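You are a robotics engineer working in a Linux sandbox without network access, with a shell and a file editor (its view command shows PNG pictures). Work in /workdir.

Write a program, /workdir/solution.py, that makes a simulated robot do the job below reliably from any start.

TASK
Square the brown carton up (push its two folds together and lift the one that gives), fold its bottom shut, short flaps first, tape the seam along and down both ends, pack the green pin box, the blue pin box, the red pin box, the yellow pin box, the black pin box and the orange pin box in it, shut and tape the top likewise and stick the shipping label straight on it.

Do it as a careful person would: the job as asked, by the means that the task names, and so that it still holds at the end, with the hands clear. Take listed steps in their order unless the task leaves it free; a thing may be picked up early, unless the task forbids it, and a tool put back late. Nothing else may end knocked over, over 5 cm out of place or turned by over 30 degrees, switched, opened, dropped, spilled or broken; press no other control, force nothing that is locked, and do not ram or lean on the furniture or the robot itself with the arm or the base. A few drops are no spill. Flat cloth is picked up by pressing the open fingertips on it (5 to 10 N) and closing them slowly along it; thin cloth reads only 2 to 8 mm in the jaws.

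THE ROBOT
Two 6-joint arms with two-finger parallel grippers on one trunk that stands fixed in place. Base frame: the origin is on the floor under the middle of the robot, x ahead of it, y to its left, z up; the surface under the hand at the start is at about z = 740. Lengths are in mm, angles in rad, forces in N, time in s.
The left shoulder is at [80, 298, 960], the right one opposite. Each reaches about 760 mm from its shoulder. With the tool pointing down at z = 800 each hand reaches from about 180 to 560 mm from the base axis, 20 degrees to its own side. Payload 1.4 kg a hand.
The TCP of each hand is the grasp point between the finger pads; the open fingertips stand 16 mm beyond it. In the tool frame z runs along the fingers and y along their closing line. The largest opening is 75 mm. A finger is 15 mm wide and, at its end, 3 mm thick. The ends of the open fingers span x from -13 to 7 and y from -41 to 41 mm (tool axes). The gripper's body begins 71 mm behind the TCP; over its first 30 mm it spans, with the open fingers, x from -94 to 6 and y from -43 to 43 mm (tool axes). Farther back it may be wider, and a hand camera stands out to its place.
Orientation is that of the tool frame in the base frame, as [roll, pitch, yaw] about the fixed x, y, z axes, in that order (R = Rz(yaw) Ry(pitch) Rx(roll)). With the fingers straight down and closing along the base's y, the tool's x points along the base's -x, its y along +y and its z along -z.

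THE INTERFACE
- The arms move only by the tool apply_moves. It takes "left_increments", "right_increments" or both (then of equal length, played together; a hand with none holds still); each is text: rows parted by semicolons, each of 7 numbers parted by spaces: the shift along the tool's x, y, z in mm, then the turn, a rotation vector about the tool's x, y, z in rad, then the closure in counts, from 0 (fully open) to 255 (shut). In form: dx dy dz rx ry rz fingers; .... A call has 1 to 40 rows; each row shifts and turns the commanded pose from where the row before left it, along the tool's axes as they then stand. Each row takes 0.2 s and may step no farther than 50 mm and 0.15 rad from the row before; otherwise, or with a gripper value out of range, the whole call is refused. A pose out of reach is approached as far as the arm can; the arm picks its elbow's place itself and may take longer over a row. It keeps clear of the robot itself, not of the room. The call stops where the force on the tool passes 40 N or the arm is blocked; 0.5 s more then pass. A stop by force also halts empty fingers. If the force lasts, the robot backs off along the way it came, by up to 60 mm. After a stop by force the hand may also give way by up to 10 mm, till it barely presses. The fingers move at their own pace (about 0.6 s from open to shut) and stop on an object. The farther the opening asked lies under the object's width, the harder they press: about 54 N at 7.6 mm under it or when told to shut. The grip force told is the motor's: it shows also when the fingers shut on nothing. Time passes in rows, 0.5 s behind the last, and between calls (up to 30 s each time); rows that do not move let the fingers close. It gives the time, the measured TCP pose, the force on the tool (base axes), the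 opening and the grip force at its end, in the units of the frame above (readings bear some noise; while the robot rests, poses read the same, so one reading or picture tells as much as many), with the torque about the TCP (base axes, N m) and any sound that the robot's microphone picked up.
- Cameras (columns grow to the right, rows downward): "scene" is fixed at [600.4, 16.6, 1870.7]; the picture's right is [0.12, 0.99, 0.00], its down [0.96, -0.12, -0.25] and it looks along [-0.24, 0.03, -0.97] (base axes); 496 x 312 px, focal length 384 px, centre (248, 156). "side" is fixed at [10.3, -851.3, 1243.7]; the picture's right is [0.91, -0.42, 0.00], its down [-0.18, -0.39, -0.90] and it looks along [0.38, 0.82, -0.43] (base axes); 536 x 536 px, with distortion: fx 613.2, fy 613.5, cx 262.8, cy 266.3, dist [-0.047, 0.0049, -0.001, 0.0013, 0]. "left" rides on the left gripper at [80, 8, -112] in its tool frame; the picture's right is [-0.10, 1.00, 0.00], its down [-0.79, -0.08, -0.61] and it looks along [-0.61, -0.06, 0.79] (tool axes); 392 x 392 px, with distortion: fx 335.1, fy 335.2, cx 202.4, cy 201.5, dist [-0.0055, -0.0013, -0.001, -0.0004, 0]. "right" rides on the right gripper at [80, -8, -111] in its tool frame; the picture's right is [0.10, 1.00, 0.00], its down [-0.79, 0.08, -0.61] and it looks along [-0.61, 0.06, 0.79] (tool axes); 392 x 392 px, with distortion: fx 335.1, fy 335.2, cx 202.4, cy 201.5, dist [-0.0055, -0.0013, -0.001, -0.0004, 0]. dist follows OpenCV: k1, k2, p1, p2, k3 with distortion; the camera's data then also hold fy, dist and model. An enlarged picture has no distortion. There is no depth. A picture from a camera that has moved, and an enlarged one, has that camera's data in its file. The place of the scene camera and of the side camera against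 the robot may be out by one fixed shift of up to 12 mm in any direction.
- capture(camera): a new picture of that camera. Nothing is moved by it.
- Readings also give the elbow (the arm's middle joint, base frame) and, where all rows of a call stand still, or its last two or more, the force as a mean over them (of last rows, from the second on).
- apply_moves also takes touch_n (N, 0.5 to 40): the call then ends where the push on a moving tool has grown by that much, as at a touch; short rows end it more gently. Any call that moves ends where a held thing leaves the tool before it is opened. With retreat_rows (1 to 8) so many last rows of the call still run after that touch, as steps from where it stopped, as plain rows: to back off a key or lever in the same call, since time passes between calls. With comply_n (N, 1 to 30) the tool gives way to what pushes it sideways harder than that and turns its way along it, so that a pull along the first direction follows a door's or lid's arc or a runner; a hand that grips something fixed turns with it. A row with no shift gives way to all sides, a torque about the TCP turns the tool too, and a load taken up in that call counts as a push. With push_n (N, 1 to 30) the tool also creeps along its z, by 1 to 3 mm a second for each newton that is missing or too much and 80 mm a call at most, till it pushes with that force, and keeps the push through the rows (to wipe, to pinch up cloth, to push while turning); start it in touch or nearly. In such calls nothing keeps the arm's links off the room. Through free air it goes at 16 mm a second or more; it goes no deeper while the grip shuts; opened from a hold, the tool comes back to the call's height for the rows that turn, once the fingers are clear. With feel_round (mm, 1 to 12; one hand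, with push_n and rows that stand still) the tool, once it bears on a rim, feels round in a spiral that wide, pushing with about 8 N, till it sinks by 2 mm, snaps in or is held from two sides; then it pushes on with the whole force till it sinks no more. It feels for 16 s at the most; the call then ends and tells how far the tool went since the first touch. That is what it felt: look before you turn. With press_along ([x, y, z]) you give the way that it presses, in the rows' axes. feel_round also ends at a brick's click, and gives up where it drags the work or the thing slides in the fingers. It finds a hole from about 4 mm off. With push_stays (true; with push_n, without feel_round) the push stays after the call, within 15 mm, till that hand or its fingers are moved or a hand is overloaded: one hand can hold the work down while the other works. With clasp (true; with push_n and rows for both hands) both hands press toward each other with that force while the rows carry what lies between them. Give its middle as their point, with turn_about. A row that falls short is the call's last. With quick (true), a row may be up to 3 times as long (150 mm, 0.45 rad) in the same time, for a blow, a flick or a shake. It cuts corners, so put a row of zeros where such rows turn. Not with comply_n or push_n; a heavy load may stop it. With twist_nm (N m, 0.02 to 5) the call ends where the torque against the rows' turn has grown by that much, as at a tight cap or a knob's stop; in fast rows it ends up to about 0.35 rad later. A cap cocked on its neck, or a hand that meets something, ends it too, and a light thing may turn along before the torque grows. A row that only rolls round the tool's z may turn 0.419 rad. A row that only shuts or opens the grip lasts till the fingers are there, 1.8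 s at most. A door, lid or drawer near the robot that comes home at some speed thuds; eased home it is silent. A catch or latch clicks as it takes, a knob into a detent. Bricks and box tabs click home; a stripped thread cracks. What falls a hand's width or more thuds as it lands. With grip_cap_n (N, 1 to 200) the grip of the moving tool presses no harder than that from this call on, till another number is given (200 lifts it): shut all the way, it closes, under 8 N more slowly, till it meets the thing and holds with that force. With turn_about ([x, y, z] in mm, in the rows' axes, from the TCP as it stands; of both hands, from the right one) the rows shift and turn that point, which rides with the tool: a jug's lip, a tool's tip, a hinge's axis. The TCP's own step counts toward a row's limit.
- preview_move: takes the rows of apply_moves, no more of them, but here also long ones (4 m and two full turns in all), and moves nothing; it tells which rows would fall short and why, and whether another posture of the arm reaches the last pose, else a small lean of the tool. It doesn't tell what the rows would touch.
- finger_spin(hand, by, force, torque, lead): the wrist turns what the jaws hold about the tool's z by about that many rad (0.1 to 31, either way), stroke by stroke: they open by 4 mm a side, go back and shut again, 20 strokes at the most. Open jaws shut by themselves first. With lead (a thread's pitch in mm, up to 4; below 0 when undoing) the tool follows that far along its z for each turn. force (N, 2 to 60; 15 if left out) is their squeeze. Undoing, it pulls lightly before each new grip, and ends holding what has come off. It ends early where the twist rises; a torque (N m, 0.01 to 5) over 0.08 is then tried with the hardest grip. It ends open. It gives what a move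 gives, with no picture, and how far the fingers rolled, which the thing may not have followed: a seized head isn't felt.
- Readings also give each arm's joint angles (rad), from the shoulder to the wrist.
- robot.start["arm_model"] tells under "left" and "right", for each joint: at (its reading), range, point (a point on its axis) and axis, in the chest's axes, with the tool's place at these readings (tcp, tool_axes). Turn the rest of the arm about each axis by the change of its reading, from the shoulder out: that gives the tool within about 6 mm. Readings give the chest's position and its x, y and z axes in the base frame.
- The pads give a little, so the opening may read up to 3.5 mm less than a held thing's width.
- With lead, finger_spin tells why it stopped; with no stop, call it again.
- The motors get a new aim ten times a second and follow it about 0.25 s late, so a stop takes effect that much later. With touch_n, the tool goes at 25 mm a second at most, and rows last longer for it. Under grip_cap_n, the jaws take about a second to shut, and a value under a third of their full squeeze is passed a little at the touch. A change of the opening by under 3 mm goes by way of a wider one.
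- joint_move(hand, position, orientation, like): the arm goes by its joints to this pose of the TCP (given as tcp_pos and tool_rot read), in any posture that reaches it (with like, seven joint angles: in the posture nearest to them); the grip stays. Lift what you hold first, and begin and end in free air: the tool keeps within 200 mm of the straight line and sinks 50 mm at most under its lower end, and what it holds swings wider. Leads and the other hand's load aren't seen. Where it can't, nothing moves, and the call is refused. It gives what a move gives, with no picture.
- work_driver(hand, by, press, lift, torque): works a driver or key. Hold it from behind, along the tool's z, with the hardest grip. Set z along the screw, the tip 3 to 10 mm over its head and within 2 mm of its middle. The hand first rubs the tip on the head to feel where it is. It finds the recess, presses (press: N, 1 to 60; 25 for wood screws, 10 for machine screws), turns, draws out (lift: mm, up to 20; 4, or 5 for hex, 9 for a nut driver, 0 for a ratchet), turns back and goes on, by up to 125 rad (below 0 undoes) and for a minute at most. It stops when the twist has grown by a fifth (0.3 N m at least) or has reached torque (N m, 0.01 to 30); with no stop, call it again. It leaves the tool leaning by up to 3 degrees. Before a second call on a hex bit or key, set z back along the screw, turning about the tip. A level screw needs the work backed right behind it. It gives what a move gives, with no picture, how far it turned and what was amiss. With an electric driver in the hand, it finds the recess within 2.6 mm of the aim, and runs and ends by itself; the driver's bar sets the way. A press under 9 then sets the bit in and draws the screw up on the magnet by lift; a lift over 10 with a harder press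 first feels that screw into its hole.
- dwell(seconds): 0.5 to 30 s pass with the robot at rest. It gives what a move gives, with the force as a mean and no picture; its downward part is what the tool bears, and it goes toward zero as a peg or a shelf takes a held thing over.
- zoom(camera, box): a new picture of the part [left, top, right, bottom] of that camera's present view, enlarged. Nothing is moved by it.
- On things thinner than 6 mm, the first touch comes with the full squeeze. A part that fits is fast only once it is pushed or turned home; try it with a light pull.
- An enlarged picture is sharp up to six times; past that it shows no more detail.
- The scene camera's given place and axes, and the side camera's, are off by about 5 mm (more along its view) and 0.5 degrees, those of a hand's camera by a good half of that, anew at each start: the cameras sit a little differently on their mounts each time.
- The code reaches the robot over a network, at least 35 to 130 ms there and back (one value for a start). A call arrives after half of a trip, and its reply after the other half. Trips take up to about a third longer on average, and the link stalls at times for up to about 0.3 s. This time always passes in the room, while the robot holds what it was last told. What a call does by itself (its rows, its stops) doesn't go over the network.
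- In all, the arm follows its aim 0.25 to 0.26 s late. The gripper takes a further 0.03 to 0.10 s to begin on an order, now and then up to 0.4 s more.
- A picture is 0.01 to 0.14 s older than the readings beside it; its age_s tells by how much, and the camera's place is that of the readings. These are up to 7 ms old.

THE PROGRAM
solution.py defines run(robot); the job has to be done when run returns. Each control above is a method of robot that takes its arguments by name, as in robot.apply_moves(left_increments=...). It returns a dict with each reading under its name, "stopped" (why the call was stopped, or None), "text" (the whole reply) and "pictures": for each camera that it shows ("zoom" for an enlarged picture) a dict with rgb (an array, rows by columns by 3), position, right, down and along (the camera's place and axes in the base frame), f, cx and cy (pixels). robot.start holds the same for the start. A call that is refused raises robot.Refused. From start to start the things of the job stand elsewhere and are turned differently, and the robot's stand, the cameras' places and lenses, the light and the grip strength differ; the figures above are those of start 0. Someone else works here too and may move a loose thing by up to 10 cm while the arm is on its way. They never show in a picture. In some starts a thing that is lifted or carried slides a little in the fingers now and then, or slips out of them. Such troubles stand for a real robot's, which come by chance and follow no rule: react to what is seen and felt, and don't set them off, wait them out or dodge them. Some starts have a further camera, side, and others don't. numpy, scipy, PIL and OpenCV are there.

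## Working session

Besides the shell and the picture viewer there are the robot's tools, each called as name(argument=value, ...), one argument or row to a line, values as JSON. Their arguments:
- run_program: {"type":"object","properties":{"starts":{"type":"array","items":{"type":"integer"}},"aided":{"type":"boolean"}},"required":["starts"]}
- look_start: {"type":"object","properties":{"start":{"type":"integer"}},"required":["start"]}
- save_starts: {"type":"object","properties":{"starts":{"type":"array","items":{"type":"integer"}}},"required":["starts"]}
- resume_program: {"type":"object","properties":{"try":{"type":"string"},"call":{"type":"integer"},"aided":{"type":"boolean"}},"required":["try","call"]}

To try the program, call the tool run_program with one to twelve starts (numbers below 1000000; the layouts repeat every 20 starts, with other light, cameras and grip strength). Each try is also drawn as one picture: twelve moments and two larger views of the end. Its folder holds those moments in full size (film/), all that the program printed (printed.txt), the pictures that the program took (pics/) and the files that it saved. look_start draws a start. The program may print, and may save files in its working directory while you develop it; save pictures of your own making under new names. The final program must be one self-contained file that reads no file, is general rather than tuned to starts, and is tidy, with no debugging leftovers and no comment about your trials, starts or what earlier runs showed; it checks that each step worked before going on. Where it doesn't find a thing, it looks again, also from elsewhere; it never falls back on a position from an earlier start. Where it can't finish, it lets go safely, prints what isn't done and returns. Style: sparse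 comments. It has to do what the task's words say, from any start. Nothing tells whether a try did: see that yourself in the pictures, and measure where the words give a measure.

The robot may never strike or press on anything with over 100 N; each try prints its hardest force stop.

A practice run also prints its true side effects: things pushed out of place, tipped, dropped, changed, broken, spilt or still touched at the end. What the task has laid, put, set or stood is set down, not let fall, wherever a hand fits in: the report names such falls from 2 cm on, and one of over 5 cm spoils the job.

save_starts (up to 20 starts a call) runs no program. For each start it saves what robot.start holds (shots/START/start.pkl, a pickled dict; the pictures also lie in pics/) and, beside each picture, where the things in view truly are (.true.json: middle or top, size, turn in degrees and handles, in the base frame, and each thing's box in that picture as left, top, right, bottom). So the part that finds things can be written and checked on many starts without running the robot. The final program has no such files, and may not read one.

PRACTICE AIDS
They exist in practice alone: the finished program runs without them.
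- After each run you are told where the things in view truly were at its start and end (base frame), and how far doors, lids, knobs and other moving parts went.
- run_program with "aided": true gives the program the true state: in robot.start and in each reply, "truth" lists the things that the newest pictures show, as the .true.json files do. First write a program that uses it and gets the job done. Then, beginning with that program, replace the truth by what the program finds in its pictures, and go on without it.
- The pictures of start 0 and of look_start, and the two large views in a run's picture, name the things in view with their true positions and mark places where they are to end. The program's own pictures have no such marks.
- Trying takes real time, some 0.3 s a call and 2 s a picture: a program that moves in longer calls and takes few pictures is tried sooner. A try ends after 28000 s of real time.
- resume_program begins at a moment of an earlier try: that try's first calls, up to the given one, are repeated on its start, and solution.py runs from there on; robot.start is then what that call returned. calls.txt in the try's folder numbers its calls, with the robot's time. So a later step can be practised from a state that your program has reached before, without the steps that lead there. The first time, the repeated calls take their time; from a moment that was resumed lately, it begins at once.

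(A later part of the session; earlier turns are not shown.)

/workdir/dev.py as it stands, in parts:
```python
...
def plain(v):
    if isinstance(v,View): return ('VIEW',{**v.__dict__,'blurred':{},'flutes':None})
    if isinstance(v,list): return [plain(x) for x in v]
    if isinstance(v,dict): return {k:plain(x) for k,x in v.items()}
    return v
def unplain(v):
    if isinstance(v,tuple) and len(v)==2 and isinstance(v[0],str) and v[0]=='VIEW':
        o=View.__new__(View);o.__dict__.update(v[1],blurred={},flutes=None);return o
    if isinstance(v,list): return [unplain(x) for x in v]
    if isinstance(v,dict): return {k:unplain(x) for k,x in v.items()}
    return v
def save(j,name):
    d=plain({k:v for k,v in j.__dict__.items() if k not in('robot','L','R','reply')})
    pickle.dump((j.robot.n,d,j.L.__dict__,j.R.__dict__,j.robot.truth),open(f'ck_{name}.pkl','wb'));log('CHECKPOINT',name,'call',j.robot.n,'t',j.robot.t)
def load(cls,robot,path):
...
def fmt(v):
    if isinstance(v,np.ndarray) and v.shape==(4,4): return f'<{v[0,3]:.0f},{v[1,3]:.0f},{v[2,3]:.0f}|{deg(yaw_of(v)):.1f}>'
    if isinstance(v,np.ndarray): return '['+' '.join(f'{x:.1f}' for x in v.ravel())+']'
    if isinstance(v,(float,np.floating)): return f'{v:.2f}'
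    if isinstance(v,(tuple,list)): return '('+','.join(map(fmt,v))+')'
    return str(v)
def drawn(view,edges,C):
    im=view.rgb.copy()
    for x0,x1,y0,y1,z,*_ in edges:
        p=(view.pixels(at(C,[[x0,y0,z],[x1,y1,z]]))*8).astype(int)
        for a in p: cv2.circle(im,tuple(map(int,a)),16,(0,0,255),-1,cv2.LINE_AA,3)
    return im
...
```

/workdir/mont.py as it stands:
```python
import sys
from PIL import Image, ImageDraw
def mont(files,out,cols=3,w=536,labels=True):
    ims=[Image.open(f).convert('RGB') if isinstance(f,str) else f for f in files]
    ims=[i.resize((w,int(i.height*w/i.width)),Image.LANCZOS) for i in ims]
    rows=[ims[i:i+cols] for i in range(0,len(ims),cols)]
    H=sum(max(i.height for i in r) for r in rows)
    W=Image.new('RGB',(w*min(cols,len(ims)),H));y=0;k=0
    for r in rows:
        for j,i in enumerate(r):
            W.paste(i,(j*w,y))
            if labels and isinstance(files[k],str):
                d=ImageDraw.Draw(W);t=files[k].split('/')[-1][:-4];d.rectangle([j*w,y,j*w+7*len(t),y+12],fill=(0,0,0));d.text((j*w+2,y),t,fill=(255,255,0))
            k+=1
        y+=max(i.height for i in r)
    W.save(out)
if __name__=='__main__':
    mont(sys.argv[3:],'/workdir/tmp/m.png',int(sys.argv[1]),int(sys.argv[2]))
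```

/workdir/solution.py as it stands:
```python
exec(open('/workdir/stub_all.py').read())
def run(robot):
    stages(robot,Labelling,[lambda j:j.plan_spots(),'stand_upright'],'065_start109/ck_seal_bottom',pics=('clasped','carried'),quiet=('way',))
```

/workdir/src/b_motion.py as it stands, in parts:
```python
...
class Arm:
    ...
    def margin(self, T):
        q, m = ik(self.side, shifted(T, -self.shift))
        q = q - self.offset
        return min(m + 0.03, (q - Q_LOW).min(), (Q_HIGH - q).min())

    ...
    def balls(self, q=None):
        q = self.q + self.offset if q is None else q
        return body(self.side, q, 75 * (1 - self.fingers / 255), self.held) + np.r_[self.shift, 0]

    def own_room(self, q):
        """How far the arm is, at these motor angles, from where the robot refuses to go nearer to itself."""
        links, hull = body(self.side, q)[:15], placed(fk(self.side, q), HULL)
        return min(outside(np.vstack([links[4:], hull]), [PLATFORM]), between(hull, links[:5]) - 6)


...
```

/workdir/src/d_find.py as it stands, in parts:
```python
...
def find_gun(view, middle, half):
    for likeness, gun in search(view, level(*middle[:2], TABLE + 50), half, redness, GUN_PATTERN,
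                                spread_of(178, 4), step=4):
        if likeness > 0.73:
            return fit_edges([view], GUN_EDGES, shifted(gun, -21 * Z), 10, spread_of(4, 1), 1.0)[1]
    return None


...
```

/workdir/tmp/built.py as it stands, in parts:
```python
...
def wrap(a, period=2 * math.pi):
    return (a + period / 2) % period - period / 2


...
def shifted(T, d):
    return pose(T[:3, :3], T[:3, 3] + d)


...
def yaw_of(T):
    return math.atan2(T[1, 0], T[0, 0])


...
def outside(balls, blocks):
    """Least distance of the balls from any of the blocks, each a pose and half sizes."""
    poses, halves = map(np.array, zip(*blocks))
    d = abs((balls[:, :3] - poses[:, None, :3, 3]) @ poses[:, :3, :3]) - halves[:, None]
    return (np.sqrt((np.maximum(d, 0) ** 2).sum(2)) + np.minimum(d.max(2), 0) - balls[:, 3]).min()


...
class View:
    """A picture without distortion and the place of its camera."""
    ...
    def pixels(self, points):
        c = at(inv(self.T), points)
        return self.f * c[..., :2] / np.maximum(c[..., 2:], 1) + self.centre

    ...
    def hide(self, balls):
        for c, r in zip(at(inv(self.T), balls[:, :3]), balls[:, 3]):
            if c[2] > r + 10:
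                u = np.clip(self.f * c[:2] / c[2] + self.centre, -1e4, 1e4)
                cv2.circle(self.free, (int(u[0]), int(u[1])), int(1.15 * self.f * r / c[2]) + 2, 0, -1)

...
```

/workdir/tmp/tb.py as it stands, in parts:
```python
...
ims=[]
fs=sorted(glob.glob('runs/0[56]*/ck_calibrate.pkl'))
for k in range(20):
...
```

```bash
cd /workdir && cut -c1-170 runs/066_start109/log.txt; echo; grep -n -B7 -A3 "STOP" runs/065_start93/log.txt | cut -c1-200; ls runs/065_start93/s*.png
```

```text
CHECKPOINT <lambda> call 257 t 439.6
443s #259 locate 0 (0.34) 0.00 <330,-153,740|29.7> from <333,-153,740|29.1> C[259, -194, 869] yaw-61 tilt90 rbf=96 rightW=88
443s #259 clasp (60,35,0) 1.00 
443s #259 clasp (60,35,0) 1.00 
443s #259 clasp (60,35,0) 1.00 
443s #259 clasp (60,35,0) 1.00 
454s #265 clasped [0.7 113.3 -0.6] [3.0 -114.0 -1.9] C[263, -196, 869] yaw-59 tilt90 lbf=94 leftW=88 rbf=96 rightW=88
460s #270 carried [2.7 111.8 -4.9] [4.4 -113.9 -0.8] C[272, -45, 869] yaw-90 tilt90 lbf=94 leftW=88 rbf=96 rightW=88
466s #274 locate 0 (0.32) 0.00 <349,-41,740|-0.7> from <345,-40,740|0.0> C[269, -44, 869] yaw-90 tilt90 gun[492, -440, 769] yaw73 tilt0 rbf=96 rightW=88
466s #274 clasp (27,60,0) 0.56 
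466s #274 clasp (35,60,0) 0.66 
476s #281 clasped [-2.7 113.4 3.8] [1.2 -111.5 9.6] C[274, -44, 869] yaw-89 tilt90 lbf=94 leftW=88 rbf=96 rightW=88
488s #289 carried [-5.6 111.4 -2.7] [-12.2 -112.4 3.2] C[324, -43, 905] yaw-89 tilt180 leftW=88 rbf=95 rightW=88
495s #293 locate 0 (0.42) 0.00 <308,-37,740|0.7> from <317,-40,740|0.0> C[323, -43, 905] yaw-89 tilt180 gun[492, -440, 769] yaw73 tilt0 rightW=88
495s #293 clasp (60,35,0) 1.00 
495s #293 clasp (60,35,0) 1.00 
495s #293 clasp (60,35,0) 1.00 
495s #293 clasp (60,35,0) 1.00 
504s #300 clasped [8.3 113.7 6.3] [-1.2 -113.5 -2.8] C[326, -42, 905] yaw-90 tilt180 leftW=88 rbf=95 rightW=88
508s #305 carried [3.5 112.8 4.5] [-7.6 -112.1 -7.0] C[357, -45, 905] yaw-92 tilt180 leftW=88 rbf=95 rightW=88
514s #309 locate 0 (0.40) 0.00 <341,-40,740|-1.8> from <345,-40,740|0.0> C[356, -45, 905] yaw-92 tilt180 gun[492, -440, 769] yaw73 tilt0 rightW=88
514s #309 clasp (35,55,0) 0.46 
514s #309 clasp (45,50,0) 0.37 
524s #316 clasped [2.5 116.5 2.7] [3.0 -109.0 7.2] C[364, -40, 905] yaw-92 tilt180 leftW=88 rbf=95 rightW=88
535s #324 carried [-9.2 113.2 -1.2] [-6.4 -110.3 -6.6] C[375, -46, 790] yaw-93 tilt90 leftW=88 rightW=88
543s #328 locate 0 (0.48) 0.00 <290,-39,740|-2.7> from <302,-40,740|0.0> C[375, -46, 790] yaw-93 tilt90 gun[492, -440, 769] yaw73 tilt0
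CHECKPOINT stand_upright call 328 t 543.3

23-203s #117 locate 0 (0.42) 13.00 <344,-36,740|0.2> from <335,-40,740|0.0> C[260, -16, 869] yaw-90 tilt90 gun[239, -448, 769] yaw45 tilt0 rightW=76
24-CHECKPOINT stand_inverted call 117 t 202.8
25-203s #117 clasp (((81.50,(70,35),0),1.00),((-81.50,(70,35),0),1.00)) 1.00 
26-213s #121 drawing 2.60 2.60 
27-224s #128 locate 0 (0.42) -1.00 <339,-36,740|0.5> from <335,-40,740|0.0> C[255, -36, 869] yaw-89 tilt90 gun[239, -448, 769] yaw45 tilt0
28-233s #133 shorts 40 
29-235s #134 shorts 80 
30:   STOP 136 stopped in row 1 (left hand): the held thing left the tool; the comman [-0.7, 0.0, 0.7] [-0.8, 0.3, 2.7]
31-240s #137 creased 7.00 8.20 
32-248s #143 locate 0 (0.37,0.15) 0.00 <339,-39,740|1.0> from <339,-36,740|0.5> C[255, -40, 869] yaw-89 tilt90 gun[239, -448, 769] yaw45 tilt0 rbf=96
33-CHECKPOINT fold_bottom_shorts call 143 t 248.3
--
41-295s #167 far80 [6.7 44.8 182.0] C[311, -153, 869] yaw-48 tilt90 backW=92 lbf=98 leftW=88 rbf=96
42-297s #168 far90 [23.9 45.4 182.3] 
43-306s #173 near90 [24.0 45.0 182.0] [-25.5 -59.1 177.7] C[312, -151, 869] yaw-48 tilt90 backW=92 lbf=96 leftW=88 rbf=96 rightW=88
44-CHECKPOINT shut175 call 175 t 309.8
45-310s #175 shut [0.3 44.9 183.0] 
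46-314s #177 locate 0 (0.17) 0.00 <373,-95,740|41.2> from <379,-105,740|38.4> C[314, -149, 869] yaw-48 tilt90 backW=92 lbf=96 leftW=88 rbf=96
47-321s #182 above 0.31 True 
48:   STOP 183 stopped in row 4 (right hand): the force on the tool changed by as muc [0.3, -0.3, 3.2] [0.2, 0.6, 0.6]
49-323s #185 failed the hand met something over the tape gun C[321, -159, 869] yaw-48 tilt90 backW=92 bbf=79 fbf=81 gun[252, -448, 769] yaw50 tilt0 lbf=96 leftW=88 rbf=96 box[258, 306, 755]t0 box[275,
50-338s #193 locate 0 (0.35) 0.00 <382,-107,740|41.9> from <373,-95,740|41.2> C[321, -159, 869] yaw-48 tilt90 fbf=53 gun[252, -448, 769] yaw50 tilt0 rbf=96
51-344s #194 clasp (55,0.35,0) 0.93 
--
168-851s #499 far80 [-2.9 76.3 104.1] C[438, -71, 790] yaw-50 tilt90 backW=92 leftW=88
169-853s #500 far90 [25.3 77.1 103.9] 
170-862s #505 near90 [24.5 77.1 103.4] [-28.0 -17.5 101.4] C[438, -71, 790] yaw-50 tilt90 backW=92 leftW=88
171-CHECKPOINT shut507 call 507 t 865.0
172-865s #507 shut [-0.8 78.3 102.4] 
173-869s #509 locate 0 (0.19) 0.00 <374,-123,740|41.0> from <376,-112,740|40.0> C[438, -71, 790] yaw-50 tilt90 backW=92 leftW=88
174-876s #514 above 0.35 True 
175:   STOP 517 stopped in row 1 (right hand): the force on the tool passed its limit  [-1.1, 1.8, 4.5] [-0.8, -0.3, 0.0]
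176-881s #519 failed stopped in row 1 (right hand): the force on the tool passed its limit at 40 N (the reading C[438, -71, 790] yaw-50 tilt90 backW=92 btf=86 ftf=84 gun[261, -449, 769] yaw31 tilt0 le
177-903s #533 above 0.35 True 
178-924s #549 gun 4.15 7.18 
--
181-939s #555 far80 [18.9 90.8 103.5] C[438, -71, 790] yaw-50 tilt90 backW=92 btf=53 leftW=88
182-941s #556 far90 [18.7 91.7 103.1] 
183-949s #561 near90 [17.9 91.7 103.0] [-26.6 -18.7 101.2] C[438, -71, 790] yaw-50 tilt90 backW=92 leftW=88
184-CHECKPOINT shut563 call 563 t 952.4
185-952s #563 shut [-5.3 92.6 102.5] 
186-956s #565 locate 0 (0.19) 0.00 <374,-123,740|40.9> from <375,-124,740|40.5> C[438, -71, 790] yaw-50 tilt90 backW=92 leftW=88
187-963s #570 above 0.40 True 
188:   STOP 571 stopped in row 4 (right hand): the force on the tool changed by as muc [-0.6, 0.9, 3.7] [-0.7, 0.6, -0.3]
189-966s #573 failed the hand met something over the tape gun C[439, -71, 790] yaw-50 tilt90 backW=92 btf=85 gun[252, -451, 769] yaw50 tilt0 leftW=88 box[449, -160, 762]t0 box[386, -87, 761]t5 box[398
190-981s #581 locate 0 (0.35) 0.00 <375,-124,740|40.5> from <374,-123,740|40.9> C[439, -71, 790] yaw-50 tilt90 backW=92 btf=53 gun[252, -451, 769] yaw50 tilt0
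191-987s #582 clasp (55,0.70,0) 1.00 
runs/065_start93/s01_locate.png
runs/065_start93/s02_locate.png
runs/065_start93/s03_locate.png
runs/065_start93/s04_failed_side.png
runs/065_start93/s05_failed.png
runs/065_start93/s06_locate.png
runs/065_start93/s07_ended_side.png
runs/065_start93/s08_locate.png
runs/065_start93/s09_failed_side.png
runs/065_start93/s10_failed.png
runs/065_start93/s11_locate.png
runs/065_start93/s12_failed_side.png
runs/065_start93/s13_failed.png
runs/065_start93/s14_locate.png
runs/065_start93/s15_ended_side.png
runs/065_start93/s16_wiped_side.png
```

```bash
cd /workdir && cat > tmp/h.py <<'E'
exec(open('/workdir/dev.py').read())
j=load(Labelling,None,'065_start93/ck_shut175')
print(fmt(j.gun),fmt(j.gun_spot),deg(j.R.offset),j.R.shift)
for k,n in enumerate((182,514,570)):
    v,l,r,g,b,T=pickle.load(open(f'runs/065_start93/h_above_{n}.pkl','rb'));v=unplain(v)
    R=Arm.__new__(Arm);R.__dict__.update(r)
    print(fmt(R.now),R.q,R.margin(R.now),[(t['centre'],t['yaw']) for t in T if 'gun' in t['name']])
    for dz in (0,-25,-50):
        T=shifted(R.now,dz*Z);q=R.ik(T);print(dz,np.round(q,2).tolist(),R.margin(T),R.own_room(q-R.offset),outside(R.balls(q),[PLATFORM]))
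    im=v.rgb.copy()
    for p in v.pixels(at(R.now,[[0,25,16],[0,-25,16]])): cv2.circle(im,tuple(map(int,p)),2,(0,0,255),-1)
    Image.fromarray(im).save(f'tmp/v_{k}.png')
E
python3 tmp/h.py; grep -A1 -E "^ *(181|182|183|515|516|517|571) " runs/065_start93/calls.txt | cut -c1-330 | head -20; python3 mont.py 3 500 tmp/v_[012].png runs/065_start93/s04_failed_side.png runs/065_start93/s09_failed_side.png  runs/065_start93/s10_failed.png
```

```text
<375,-396,769|38.6> <372,-388,769|45.0> [ 0.3  0.9 -0.6 -1.   0.   0.3] [-5.5 -1.6  1.6]
<207,-486,817|37.6> [-1.3  0.3  2.4  0.7  1.2  1.2] 0.697102563107741 [([239.0, -448.0, 769.0], 45.0)]
0 [-1.27, 0.28, 2.35, 0.64, 1.25, 1.19] 0.697102563107741 13.52011022478763 36.410880839299395
-25 [-1.27, 0.37, 2.37, 0.53, 1.25, 1.19] 0.6718970841566949 11.661145858353734 36.410880839299395
-50 [-1.27, 0.46, 2.39, 0.43, 1.25, 1.19] 0.6575107591590088 11.880140658347841 36.93364619301269
<209,-486,816|37.9> [-1.3  0.3  2.4  0.7  1.2  1.2] 0.6971385173647122 [([241.0, -448.0, 769.0], 44.0)]
0 [-1.26, 0.29, 2.35, 0.64, 1.25, 1.19] 0.6971385173647122 13.089316359881302 36.55423994259055
-25 [-1.26, 0.37, 2.37, 0.53, 1.25, 1.19] 0.6724106107455183 11.545124200967443 36.554239942590485
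-50 [-1.26, 0.46, 2.38, 0.42, 1.25, 1.19] 0.6585102740706423 11.767058680202119 37.22707637540928
<208,-488,817|37.2> [-1.3  0.3  2.4  0.7  1.2  1.2] 0.6944325185483815 [([240.0, -450.0, 769.0], 45.0)]
0 [-1.27, 0.28, 2.35, 0.64, 1.24, 1.2] 0.6944325185483815 14.35050974734692 37.692614346687904
-25 [-1.27, 0.36, 2.37, 0.53, 1.24, 1.2] 0.6690448630591956 12.565098125335908 37.692614346687904
-50 [-1.27, 0.46, 2.39, 0.42, 1.24, 1.2] 0.6544901949744815 12.784216511674103 38.19522880367914
181 320.6 s apply_moves
182 320.6 s zoom
183 323.2 s apply_moves
184 323.2 s zoom
--
515 878.8 s apply_moves
516 879.5 s apply_moves
517 880.8 s apply_moves
518 880.9 s zoom
--
571 965.9 s apply_moves
572 966.0 s zoom
```

View /workdir/tmp/m.png

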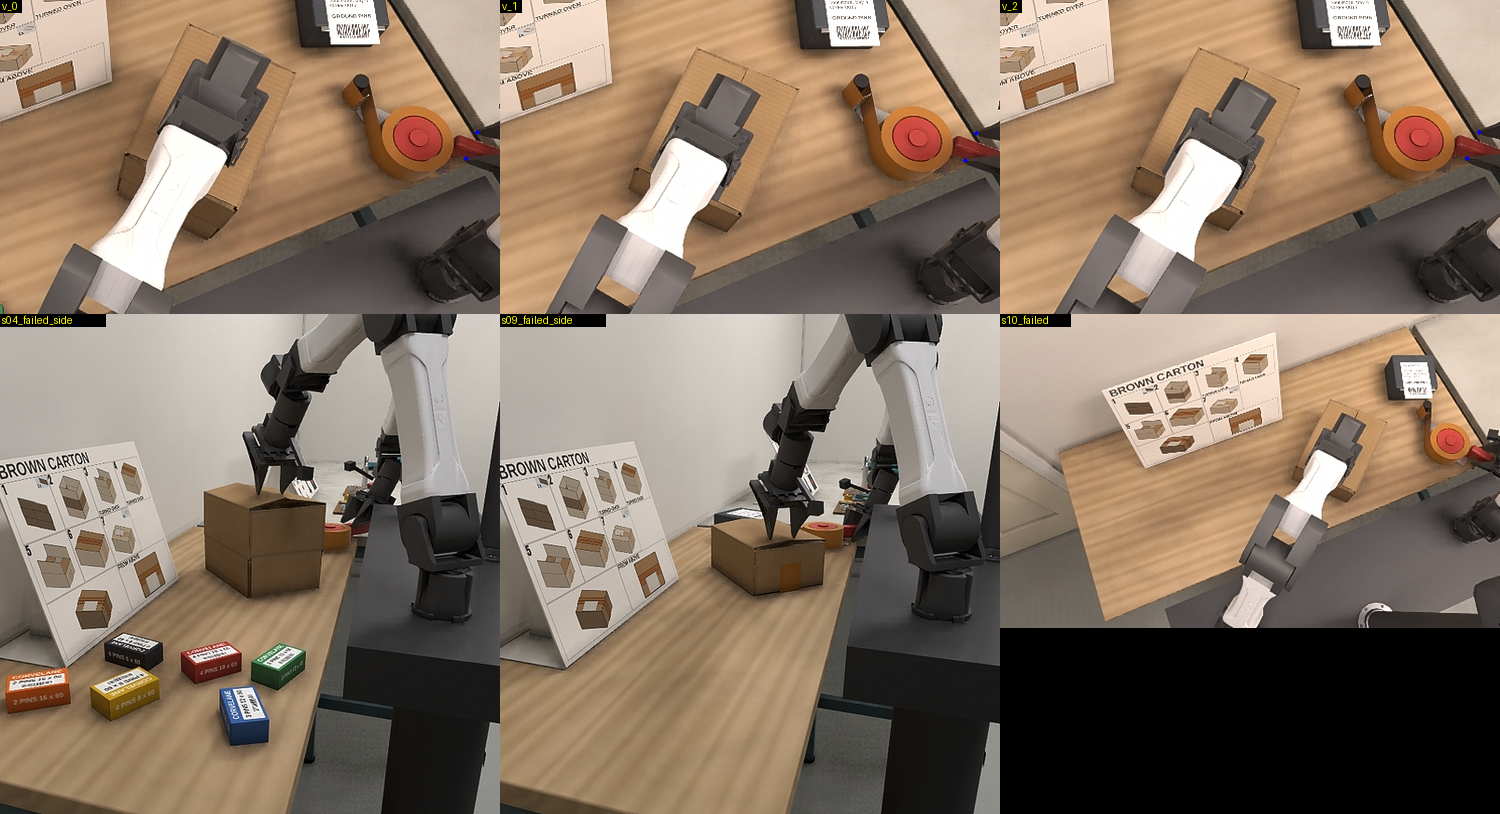

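```bash
cd /workdir && cat src/d_find.py; ls runs/065_start93/pics | head -50 | tr '\n' ' '
```

```text
def oblong(x0, x1, y0, y1, z=0.0):
    return [(x0, x1, y0, y0, z), (x0, x1, y1, y1, z), (x0, x0, y0, y1, z), (x1, x1, y0, y1, z)]


def bounds(edges):
    e = np.array([edge[:5] for edge in edges])
    return e[:, 0].min(), e[:, 1].max(), e[:, 2].min(), e[:, 3].max(), e[:, 4].max()


def ring(x, y, r, z):
    h = 0.25 * r
    return [e for s in (-r, r) for e in ((x - h, x + h, y + s, y + s, z), (x + s, x + s, y - h, y + h, z))]


WOOD = vec(0.64, 0.53, 0.40)
COLOURS = {"green": (0.33, 0.52, 0.36), "blue": (0.28, 0.42, 0.65), "red": (0.68, 0.32, 0.3),
           "yellow": (0.84, 0.68, 0.26), "black": (0.25, 0.24, 0.25), "orange": (0.84, 0.46, 0.27)}
# Patterns: (x0, x1, y0, y1, brightness), or a disc where y1 is None. Edges: (x0, x1, y0, y1, z), along x or y.
BOX_PATTERN = [(-39, 39, -18, 18, 0.0), (-33, 33, -12.5, 12.5, 1.0)]
BOX_EDGES = oblong(-33, 33, -12.7, 12.7)
# A pin box as it lies flat, on its side and on its end; the fingers close along y.
BOX_SIZES = vec(75, 44, 30), vec(75, 30, 44), vec(30, 44, 75)
LABEL_PATTERN = [(-56, 56, -25, 79, 0.0), (-38, 38, -57, 57, 1.0), (-26, 26, -44, -24, 0.6)]
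LABEL_EDGES = oblong(-38.5, 38.5, -57.5, 57.5)
GUN_PATTERN = [(-315, -45, 0, 115, 0.0), (-295, -165, 22, 45, 1.0), (-106.5, 58.5, 54, None, 0.3),
               (-106.5, 58.5, 37, None, 1.0)]
GUN_EDGES = [(-290, -170, b, b, 11) for b in (22.8, 43.8)] + ring(-106.5, 58.5, 37, 25) * 3 + ring(0, 0, 12, 25) * 3
FLAT_EDGES = ([(u, u, -270, -52, 12) for u in (-128, -48, 48, 128)] + [(u, u, -48, 110, 10) for u in (-124, -44, 44, 124)]
              + [(-48, 48, 111, 111, 8), (-48, 48, -272, -272, 10)]
              + [(a, b, v, v, z) for a, b in ((-124, -50), (50, 124))
                 for v, z in ((-51, 12), (-49, 12), (-51, 12), (-49, 12), (108, 8), (-269, 10))])
LEAFLET_LEAN = rad(19)


def white_of(view):
    """The colour of white in a picture, from the wood of the table."""
    rgb, seen = view.plan(level(400, 0, TABLE), (200, 650), 8)
    pixels = rgb[seen > 0]
    warmth = np.log((pixels[:, 0] + 5) / (pixels[:, 2] + 5))
    return np.median(pixels[abs(warmth - np.percentile(warmth, 70)) < 0.1], 0) / WOOD.astype(np.float32)


def paleness(rgb):
    return rgb.min(2)


def redness(rgb):
    return np.clip((rgb[..., 0] - rgb[..., 1]) / (rgb[..., 0] + rgb[..., 1] + 0.2), 0.08, 0.4) * 2


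def search(view, frame, half, feature, pattern, turns, step=2.0, count=1):
    """Places in a frame's plane where the picture is most like a pattern: (likeness, pose), best first."""
    rgb, seen = view.plan(frame, half, step)
    if seen.mean() < 0.05:
        return []
    picture = feature(rgb / white_of(view))
    picture[seen == 0] = np.median(picture[seen > 0])
    x0, x1, y0, y1, _ = pattern[0]
    middle = vec(x0 + x1, y0 + y1, 0) / 2
    n = int(math.hypot(x1 - x0, y1 - y0) / 2 / step) + 1
    grid = np.mgrid[-n:n + 0.6:0.5, -n:n + 0.6:0.5].transpose(1, 2, 0) * step - step / 4
    best, way = np.zeros((2, *picture.shape), np.float32)
    for turn in turns:
        x, y = np.moveaxis(grid @ rz(turn)[:2, :2] + middle[:2], 2, 0)
        drawn = np.zeros((*x.shape, 2), np.float32)
        for a, b, c, d, value in pattern:
            drawn[np.hypot(x - a, y - b) < c if d is None else (x > a) & (x < b) & (y > c) & (y < d)] = value, 1
        shape, mask = cv2.split(cv2.resize(drawn, (2 * n + 1,) * 2, interpolation=cv2.INTER_AREA))
        shape, mask = shape - mask * shape.sum() / mask.sum(), mask / mask.sum()
        shape /= np.sqrt((shape ** 2).sum() * (mask > 0).sum())
        spread = cv2.filter2D(picture ** 2, -1, mask) - cv2.filter2D(picture, -1, mask) ** 2
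        likeness = cv2.filter2D(picture, -1, shape) / np.sqrt(np.maximum(spread, 0) + 0.003)
        way[likeness > best] = turn
        best = np.maximum(best, likeness)
    found = []
    for _ in range(count):
        i, k = np.unravel_index(best.argmax(), best.shape)
        place = (vec(i, k) - np.array(best.shape) // 2) * step
        found.append((float(best[i, k]), frame @ level(*place, 0, float(way[i, k])) @ pose(None, -middle)))
        cv2.circle(best, (int(k), int(i)), int(36 / step), 0, -1)
    return found


def edge_sums(view, frame, half, step, kind):
    """Running sums of edge strength along x and along y."""
    rgb, seen = view.plan(frame, half, step)
    rgb = np.log(np.maximum(rgb, 0) + 15)
    seen = cv2.erode(seen, np.ones((5, 5), np.uint8))
    flutes = view.flutes.plan(frame, half, step)[0] if kind else 0
    bonus = flutes - 0.24 if kind == "cut" else -2.5 * flutes
    sums = []
    for axis in (0, 1):
        smooth = cv2.blur(rgb, (1, 9) if axis == 0 else (9, 1))
        slope = cv2.Sobel(smooth, -1, 1 - axis, axis, scale=0.125)
        strength = np.sqrt(cv2.transform(slope * slope, np.ones((1, 3)) / 3))
        sums.append(np.cumsum(np.where(seen > 0, strength / (strength + 0.04) - 0.2 + bonus, 0), axis, np.float32))
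    return sums


def flutes_in(view, distance):
    """The view with a picture of the brown dashes that cut edges of corrugated card show."""
    scale = view.f / distance
    rgb = np.log(view.rgb / white_of(view) + np.float32(0.06))
    grey = cv2.GaussianBlur(rgb.mean(2), (0, 0), 0.6)
    x, y = cv2.Sobel(grey, -1, 1, 0, scale=scale / 8), cv2.Sobel(grey, -1, 0, 1, scale=scale / 8)
    a, b, c, warmth = (cv2.GaussianBlur(m, (0, 0), 2.5 * scale) for m in (x * x, y * y, x * y, rgb[..., 0] - rgb[..., 2]))
    dashes = np.sqrt(np.maximum((a + b) / 2 - np.hypot((a - b) / 2, c), 0))
    flutes = copy.copy(view)
    flutes.rgb, flutes.blurred = 0.35 * np.clip(dashes / 0.025 - 0.2, 0, 1) * np.clip(warmth / 0.2 - 0.3, 0, 1), {}
    return flutes


def skewed(angle):
    """Leans the x axis toward -y."""
    return pose(np.column_stack([rz(-angle)[:, 0], Y, Z]))


def fit_edges(views, edges, frame, reach, turns, step, skew=0.0, pull=0.0):
    """Shifts and turns a frame in its plane until the edges lie on those in the pictures: (score, pose).

    Edges with a name are folds or cuts in card; of those with the same name, the best counts. pull favours small shifts."""
    names = [e[5] if len(e) > 5 else k for k, e in enumerate(edges)]
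    kinds = [(e[4], None if len(e) == 5 else "fold" if "fold" in e[5] else "cut") for e in edges]
    edges = np.array([e[:4] for e in edges], float)
    r = int(reach / step)
    middle = vec(edges[:, :2].min() + edges[:, :2].max(), edges[:, 2:].min() + edges[:, 2:].max(), 0) / 2
    cells = np.round((edges - middle[[0, 0, 1, 1]]) / step).astype(int)
    n = np.array([abs(cells[:, :2]).max(), abs(cells[:, 2:]).max()]) + r + 1
    cells += np.repeat(n - r, 2)
    scores = np.zeros((len(turns), 2 * r + 1, 2 * r + 1))
    for (score, turn), view in itertools.product(zip(scores, turns), views):
        sums = {(z, kind): edge_sums(view, frame @ level(*middle[:2], z, turn) @ skewed(skew), n * step, step, kind)
                for z, kind in set(kinds)}
        best = {}
        for name, kind, (i0, i1, k0, k1) in zip(names, kinds, cells):
            total = sums[kind][int(i0 == i1)]
            along = total[i1:, k1:][:2 * r + 1, :2 * r + 1] - total[i0:, k0:][:2 * r + 1, :2 * r + 1]
            best[name] = np.maximum(best.get(name, along), along)
        score += sum(best.values())
    scores /= len(views) * sum(dict(zip(names, cells @ [-1, 1, -1, 1])).values())
    favour = -pull * np.minimum(np.hypot(*np.mgrid[-r:r + 1, -r:r + 1]) * step, 50)
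    peak = np.array(np.unravel_index((scores + favour).argmax(), scores.shape))
    place = peak.astype(float)
    for axis, e in enumerate(np.eye(3, dtype=int)):
        if 0 < peak[axis] < scores.shape[axis] - 1:
            a, b, c = (scores[peak[0] + s].max() if axis == 0 else scores[tuple(peak + s * e)] for s in (-1, 0, 1))
            place[axis] += (a - c) / (2 * (a - 2 * b + c) - 1e-9)
    turn = np.interp(place[0], range(len(turns)), turns)
    shift = at(skewed(skew), np.r_[(place[1:] - r) * step, 0])
    return scores[tuple(peak)], frame @ level(*middle[:2], 0, turn) @ pose(None, shift - middle)


def fit_carton(view, edges, guess, reach, turn, skews=(0.0,)):
    """Fits the edges, and those on the table that face the camera, first roughly, then finely: (score, pose, skew)."""
    def best(frame, reach, turns, step, skews):
        return max(((*fit_edges([view], edges, frame, reach, turns, step, s, 6e-4), s) for s in skews), key=lambda fit: fit[0])

    (x0, x1, y0, y1, _), (x, y, _) = bounds(edges), at(inv(guess), view.T[:3, 3])
    edges = edges + [foot for foot, facing in zip(oblong(x0, x1, y0, y1), (y0 - y, y - y1, x0 - x, x - x1)) if facing > 50]
    view.flutes = view.flutes or flutes_in(view, (inv(view.T) @ guess)[2, 3] - 150)
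    _, frame, skew = best(guess, reach, spread_of(turn, 1.5), 2.1 + reach / 160, skews)
    return best(frame, 5, spread_of(1.5, 0.5), 1.0, skew + spread_of(2, 1) if len(skews) > 1 else skews)


def spread_of(limit, step):
    return rad(np.arange(-limit, limit + step / 2, step))


def colour_of(view, box):
    """How far the band on a pin box's lid is from the likeliest colour, and that colour's name."""
    rgb, seen = view.plan(box, (36, 21), 1.0)
    white = np.percentile(rgb[6:-6, 4:25], 85, axis=(0, 1))
    band, ends = rgb[:, 30:].reshape(-1, 3) / white, rgb[[0, 1, -2, -1], 5:25].reshape(-1, 3) / white
    colour, rim = (np.log(np.median(a[a.min(1) <= np.percentile(a.min(1), 60)], 0) + 0.1) for a in (band, ends))
    far = {name: np.linalg.norm((colour - np.log(np.add(c, 0.1))) @ (np.eye(3) - 0.25)) for name, c in COLOURS.items()}
    name = min(far, key=far.get)
    lettering = np.diff(paleness(rgb[8:-8, 32:38] / white), axis=0).std()
    return far[name] + 0.5 * np.linalg.norm((colour - rim) @ (np.eye(3) - 0.25)) + 1 - seen.mean() - min(0.3, 4 * lettering), name


def find_boxes(view, middle, half):
    """Pin boxes in a picture, by colour: (doubt, pose of the lid's middle)."""
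    found = {}
    for likeness, label in search(view, level(*middle[:2], TABLE + 30), half, paleness, BOX_PATTERN,
                                  rad(np.arange(0, 180, 10)), step=2.5, count=9):
        if likeness > 0.5:
            score, label = fit_edges([view], BOX_EDGES, label, 3, spread_of(6, 2), 0.8)
            ways = [label @ level(0, 6.5, 0), label @ level(0, -6.5, 0, math.pi)]
            (doubt, name), box = min(((colour_of(view, box), box) for box in ways), key=lambda a: a[0][0])
            if score > 0.4 and doubt < min(0.25, found.get(name, [1])[0]):
                found[name] = doubt, box
    return found


def size_of(box):
    return min(BOX_SIZES, key=lambda size: abs(TABLE + size[2] - box[2, 3]))


def colour_signs(view, name):
    """1 where the picture has this pin box's colour, a little in the gaps of that, 0 where it is hidden, else -1."""
    known = [COLOURS[name], (0.9, 0.9, 0.9), (0.5, 0.5, 0.5), WOOD, 0.5 * WOOD] + [c for k, c in COLOURS.items() if k != name]
    rgb = np.log(cv2.GaussianBlur(view.rgb / white_of(view), (0, 0), 0.8) + 0.1)
    far = [np.linalg.norm((rgb - np.log(np.add(c, 0.1))) @ (np.eye(3) - 0.25), axis=2) for c in known]
    own, width = (np.argmin(far, 0) == 0) * view.free, int(28 * view.f / (view.T[2, 3] - TABLE)) | 1
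    closed = cv2.morphologyEx(own, cv2.MORPH_CLOSE, cv2.getStructuringElement(cv2.MORPH_ELLIPSE, (width, width)))
    return np.float32([-1, 0.3, 1])[own + closed] * view.free


def find_colour(view, name):
    """The place that shows most of a pin box's colour."""
    width = int(30 * view.f / (view.T[2, 3] - TABLE))
    _, most, _, pixel = cv2.minMaxLoc(cv2.blur(np.float32(colour_signs(view, name) == 1), (width, width)))
    return view.on_level(pixel, TABLE + 30) if most > 0.3 else None


def fit_tumbled(views, name, spot):
    """Fits the outline of a pin box, whichever face it lies on, to its colour: (share filled, pose of the top face)."""
    signs = [colour_signs(view, name) for view in views]
    corners = np.array(list(itertools.product((-0.5, 0.5), (-0.5, 0.5), (-1, 0))))

    def top(place, size):
        return level(place[0], place[1], TABLE + size[2], place[2] / 40)

    def covered(place, size):
        inside = []
        for view, sign in zip(views, signs):
            hull = cv2.convexHull((16 * view.pixels(at(top(place, size), corners * size))).astype(np.int32))
            inside.append(sign[cv2.fillConvexPoly(np.zeros(sign.shape, np.uint8), hull, 1, shift=4) > 0])
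        return np.concatenate(inside)

    def misfit(place, size):
        return -covered(place, size).sum()

    fits = []
    for size, turn in itertools.product(BOX_SIZES, (0, 31, 63, 94)):
        simplex = np.r_[spot[:2], turn] + np.vstack([np.zeros(3), 12 * np.eye(3)])
        fit = minimize(misfit, simplex[0], (size,), "Nelder-Mead", options={"initial_simplex": simplex, "xatol": 0.3, "fatol": 9})
        fits.append((fit.fun, fit.x, size))
    _, place, size = min(fits, key=lambda fit: fit[0])
    inside = covered(place, size)
    return (inside == 1).sum() / (len(inside) + 1), top(place, size)


def find_gun(view, middle, half):
    for likeness, gun in search(view, level(*middle[:2], TABLE + 50), half, redness, GUN_PATTERN,
                                spread_of(178, 4), step=4):
        if likeness > 0.73:
            return fit_edges([view], GUN_EDGES, shifted(gun, -21 * Z), 10, spread_of(4, 1), 1.0)[1]
    return None


def gun_stays(view, gun):
    """False if the red that shows round the gun's place lies elsewhere than on its handle and core."""
    rgb, seen = view.plan(gun @ pose(None, [-180, 45, 20]), (190, 130), 2.0)
    a, b = np.mgrid[-370:11:2, -85:176:2]
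    red = (redness(rgb / white_of(view)) > 0.53) & (seen > 0)
    own = (np.hypot(a + 106.5, b - 58.5) < 43) | (abs(b - 33) < 20) & (abs(a + 225) < 80)
    return (red & own).sum() > max(150, 0.85 * red.sum())


def find_label(view, middle, half):
    for likeness, label in search(view, level(*middle[:2], TABLE + 75), half, paleness, LABEL_PATTERN,
                                  rad(np.arange(-150, -30, 5)), step=3, count=2):
        score, label = fit_edges([view], LABEL_EDGES, label, 6, spread_of(5, 1), 1.1)
        if likeness > 0.72 and score > 0.42:
            return label
    return None


def find_flat(views, guess, reach):
    """The flat carton: the frame lies under the middle of the long wall that rests on the table."""
    edges = [(*e[:4], 11) for e in FLAT_EDGES]
    flat = fit_edges(views, edges, guess, reach, spread_of(18, 1.2), 2.5)[1]
    return fit_edges(views, FLAT_EDGES, flat, 7, spread_of(1.5, 0.5), 1.0)


def find_table(view, leaflet):
    """The leaflet's frame, shifted to the middle of the table's length."""
    rgb, seen = view.plan(leaflet @ level(-120, 0, 0), (200, 800), 5)
    rgb = rgb / white_of(view) + 0.02
    wood = np.where(abs(np.log(rgb[..., 0] / rgb[..., 2]) - 0.47) < 0.25, 1, -1) * seen
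    return leaflet @ level(0, 5 * np.convolve(wood.sum(0), np.ones(229), "same").argmax() - 800, 0)


def find_leaflet(points, views):
    """The middle of the leaflet's foot; x points away from the robot."""
    points = points[(points[:, 2] > TABLE + 45) & (points[:, 0] > 420) & (abs(points[:, 1]) < 350)]
    foot = points[:, 0] - (points[:, 2] - TABLE) * math.tan(LEAFLET_LEAN)
    points, foot = (a[abs(foot - np.median(foot)) < 18] for a in (points, foot))
    middle = (points[:, 1].min() + points[:, 1].max()) / 2
    slope, x = np.polyfit(points[:, 1] - middle, foot, 1)
    frame = level(x, middle, TABLE, -math.atan(slope))
    face = frame @ pose(ry(LEAFLET_LEAN - math.pi / 2))
    face = fit_edges(views, [(20, 290, y, y, 0) for y in (-210, 210)], face, 90, [0.0], 3.0)[1]
    return frame @ pose(None, (inv(frame) @ face)[1, 3] * Y)
000_left.json 000_left.png 000_right.json 000_right.png 000_scene.json 000_scene.png 000_side.json 000_side.png 005_zoom.json 005_zoom.png 006_zoom.json 006_zoom.png 007_zoom.json 007_zoom.png 008_zoom.json 008_zoom.png 011_zoom.json 011_zoom.png 012_zoom.json 012_zoom.png 015_zoom.json 015_zoom.png 016_zoom.json 016_zoom.png 018_zoom.json 018_zoom.png 019_zoom.json 019_zoom.png 022_zoom.json 022_zoom.png 023_zoom.json 023_zoom.png 025_zoom.json 025_zoom.png 026_zoom.json 026_zoom.png 029_zoom.json 029_zoom.png 030_zoom.json 030_zoom.png 031_zoom.json 031_zoom.png 033_zoom.json 033_zoom.png 034_zoom.json 034_zoom.png 037_zoom.json 037_zoom.png 038_zoom.json 038_zoom.png 
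```

```bash
cd /workdir && cat > tmp/h.py <<'E'
exec(open('/workdir/dev.py').read())
import glob
for d in sorted(glob.glob('runs/06[235]_*'),key=lambda f:int(f.split('start')[1])%20):
    out=[]
    for f in sorted(glob.glob(d+'/h_above_*.pkl'),key=lambda f:int(f.split('_')[-1][:-4])):
        v,l,r,g,b,T=pickle.load(open(f,'rb'))
        t=[t for t in T if 'gun' in t['name']]
        out.append('%.0f'%deg(wrap(yaw_of(r['last'])-rad(t[0]['yaw']),math.pi)) if t else '-')
    try:
        j=load(Labelling,None,d[5:]+'/ck_park_gun')
    except Exception: continue
    H,W=j.scene.rgb.shape[:2]
    def m(G):
        p=j.scene.pixels(at(G,[[-297,33,11],[-230,33,11],[12,0,25],[-106,110,25]]));return np.minimum(p,[W,H]-p).min(1).round().astype(int).tolist()
    print(d[5:],int(d.split('start')[1])%20,' '.join(out),m(j.gun_spot),m(j.gun_home))
E
python3 tmp/h.py
```

```text
065_start100 0 0 0 0 0 [19, 41, 104, 95] [65, 91, 121, 145]
062_start60 0 1 0 0 0 0 0 0 [25, 48, 59, 99] [118, 130, 85, 123]
063_start80 0 1 0 0 0 0 0 0 [50, 58, 32, 69] [104, 114, 53, 96]
062_start61 1 0 0 -1 -1 -1 -1 [53, 45, 26, 4] [137, 124, 36, 87]
065_start81 1 0 -0 -0 1 1 -0 -0 [71, 64, 43, 25] [116, 125, 49, 96]
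062_start62 2 1 1 -1 [28, 29, 25, 47] [72, 75, 78, 98]
063_start62 2 1 2 0 -1 -1 [30, 31, 27, 49] [72, 75, 78, 98]
062_start63 3 0 2 -0 -1 1 1 [116, 91, -2, 34] [43, 70, 95, 128]
062_start44 4 -5 -8 -7 -0 -0 [58, 71, 48, 85] [106, 93, 43, 79]
065_start84 4 0 -1 -1 0 0 [25, 42, 97, 79] [91, 108, 130, 143]
062_start65 5 0 0 0 1 0 0 [83, 65, 6, 17] [95, 109, 67, 113]
065_start86 6 1 1 1 0 [56, 78, 122, 132] [120, 130, 75, 124]
063_start66 6 1 -0 0 0 [68, 61, 41, 25] [137, 121, 56, 102]
062_start67 7 -0 -0 -0 -0 -0 [64, 65, 43, 40] [112, 121, 45, 92]
063_start68 8 0 0 0 1 1 0 [75, 64, 28, 22] [65, 78, 63, 111]
065_start88 8 0 0 -0 -0 [78, 61, -1, 14] [125, 112, 56, 104]
063_start89 9 0 0 1 [76, 93, 141, 111] [66, 83, 138, 128]
065_start109 9 1 0 1 [67, 77, 107, 107] [76, 90, 126, 128]
063_start70 10 1 0 0 1 1 0 0 [69, 55, 1, 16] [83, 82, 69, 97]
065_start90 10 1 -0 1 -0 -0 [72, 86, 130, 122] [139, 147, 99, 126]
065_start91 11 1 -0 1 -0 [59, 76, 140, 97] [124, 139, 100, 128]
063_start72 12 0 0 1 1 [48, 40, 13, 4] [96, 111, 49, 94]
065_start92 12 0 -1 -0 0 0 0 0 [92, 81, 35, 69] [63, 72, 97, 101]
063_start73 13 0 -7 1 -8 0 1 -7 [-23, 1, 79, 51] [111, 118, 67, 110]
065_start93 13 0 -7 -0 -6 -7 -8 -0 0 [-23, 1, 81, 50] [110, 119, 54, 99]
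062_start73 13 0 1 1 1 1 1 1 1 1 1 0 0 1 1 1 [124, 105, 28, 86] [111, 118, 67, 110]
062_start53 13 0 0 0 0 -0 -0 0 [94, 100, 117, 128] [104, 119, 140, 148]
065_start94 14 -0 1 1 1 1 [56, 40, -18, -8] [99, 89, 45, 91]
063_start95 15 1 0 0 1 [65, 84, 145, 108] [114, 133, 113, 141]
062_start55 15 1 -0 -0 -0 [61, 68, 85, 96] [89, 87, 73, 102]
062_start56 16 0 0 -0 1 [28, 46, 118, 66] [67, 86, 131, 133]
063_start76 16 -0 -0 -0 0 [33, 46, 87, 80] [100, 100, 91, 117]
063_start77 17 0 -0 1 1 [57, 66, 89, 99] [89, 85, 61, 96]
063_start78 18 1 1 -1 -1 -0 -0 [107, 94, 43, 77] [66, 74, 98, 103]
062_start59 19 -0 -0 -1 -1 -1 [102, 90, 36, 80] [59, 70, 105, 107]
065_start99 19 -0 -0 -1 -1 [150, 148, 78, 115] [83, 103, 144, 143]
```

```bash
cd /workdir && cat > tmp/g.py <<'E'
exec(open('/workdir/dev.py').read())
import glob,json
cases=[]
for d in sorted(glob.glob('runs/06[235]_*'),key=lambda f:int(f.split('start')[1])%20):
    try: j=load(Labelling,None,d[5:]+'/ck_calibrate')
    except Exception: continue
    for f in sorted(glob.glob(d+'/h_above_*.pkl'),key=lambda f:int(f.split('_')[-1][:-4])):
        v,l,r,g,b,T=pickle.load(open(f,'rb'));n=int(f.split('_')[-1][:-4])
        t=[t for t in T if 'gun' in t['name']]
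        calls=[x.split() for x in open(d+'/calls.txt') if x.split()[0].isdigit()]
        zs=[int(c[0]) for c in calls if c[3]=='zoom'];k=zs.index(n)-1
        ps=sorted(glob.glob(d+'/pics/*_zoom.json'),key=lambda p:int(p.split('/')[-1].split('_')[0]))
        if k>=len(ps) or not t: continue
        p=json.load(open(ps[k]));p['rgb']=np.array(Image.open(ps[k][:-4]+'png').convert('RGB'))
        if p['rgb'].shape[0]==392: continue
        view=View(p,j.scene.T);view.hide(j.R.balls(PARK));L=Arm.__new__(Arm);L.__dict__.update(l);view.hide(L.balls())
        cases.append((d[5:]+'#%d'%n,plain(view),t[0]))
pickle.dump(cases,open('tmp/guncases.pkl','wb'));print(len(cases))
E
python3 tmp/g.py; cat > tmp/g2.py <<'E'
exec(open('/workdir/dev.py').read())
k=0;E=[]
for n,v,t in pickle.load(open('tmp/guncases.pkl','rb')):
    v=unplain(v);G=find_gun(v,vec(*t['centre']),(230,230))
    e=None if G is None else np.r_[at(G,[-142,48,0])[:2]-t['centre'][:2],deg(wrap(yaw_of(G)-rad(t['yaw'])))]
    if e is not None: E.append(e)
    if e is None or abs(e[2])>1.8:
        print(n,e);im=v.rgb.copy() if G is None else drawn(v,GUN_EDGES,G);im[v.free==0]//=2;Image.fromarray(im).save(f'tmp/v_{k}.png');k+=1
print(np.mean(E,0),np.std(E,0))
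E
python3 tmp/g2.py
```

```text
106
063_start62#50 [-3.6  1.9  2. ]
063_start73#181 [-9.2  3.  -6.8]
063_start73#521 [-10.1   3.3  -7.9]
063_start73#707 [-9.1  2.9 -7.8]
065_start93#182 [-5.4  0.6 -7.3]
065_start93#514 [-5.7  0.4 -6.8]
065_start93#533 [-5.7  0.7 -7.1]
065_start93#570 [-6.3  0.7 -7.8]
[-5.   0.2 -0.3] [3.2 5.5 2. ]
```

```bash
cd /workdir && ls runs/062_start44 | head -30 | tr '\n' ' '; cat > tmp/h.py <<'E'
exec(open('/workdir/dev.py').read())
import glob
for k,f in enumerate(sorted(glob.glob('runs/062_start44/h_above_*.pkl'),key=lambda f:int(f.split('_')[-1][:-4]))[:2]):
    v,l,r,g,b,T=pickle.load(open(f,'rb'));v=unplain(v)
    Image.fromarray(v.rgb).save(f'tmp/w_{k}.png')
E
python3 tmp/h.py; head -8 runs/062_start44/log.txt | cut -c1-150; python3 mont.py 2 700 tmp/v_1.png tmp/v_4.png tmp/w_[01].png
```

```text
calls.txt ck_calibrate.pkl ck_clear_work_spot.pkl ck_fold_bottom_shorts.pkl ck_pack.pkl ck_park_gun.pkl ck_ready_label.pkl ck_return_gun.pkl ck_seal_bottom.pkl ck_seal_top.pkl ck_shut176.pkl ck_shut243.pkl ck_shut597.pkl ck_square.pkl ck_stand_inverted.pkl ck_stand_upright.pkl ck_stick_label.pkl film.png h_above_183.pkl h_above_249.pkl h_above_38.pkl h_above_607.pkl h_above_741.pkl h_boxseen_378.pkl h_boxseen_397.pkl h_boxseen_419.pkl h_boxseen_437.pkl h_boxseen_461.pkl h_boxseen_478.pkl h_boxseen_499.pkl CHECKPOINT calibrate call 32 t 44.3
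63s #38 above 1.00 True 
86s #52 gun 4.32 8.69 
CHECKPOINT park_gun call 52 t 85.8
CHECKPOINT clear_work_spot call 52 t 85.8
91s #54 flat 0.32 <296,-19,740|8.0> C[304, -27, 742] yaw-82 tilt0 gun[182, -552, 769] yaw-15 tilt0
107s #64 flat 0.32 <305,-25,740|5.6> C[313, -33, 742] yaw-84 tilt0 gun[182, -552, 769] yaw-15 tilt0
121s #70 met [12.8 108.3 4.8] [12.4 -273.3 0.5] [-0.9 4.8 3.5] [1.5 -3.6 -2.0] 
```

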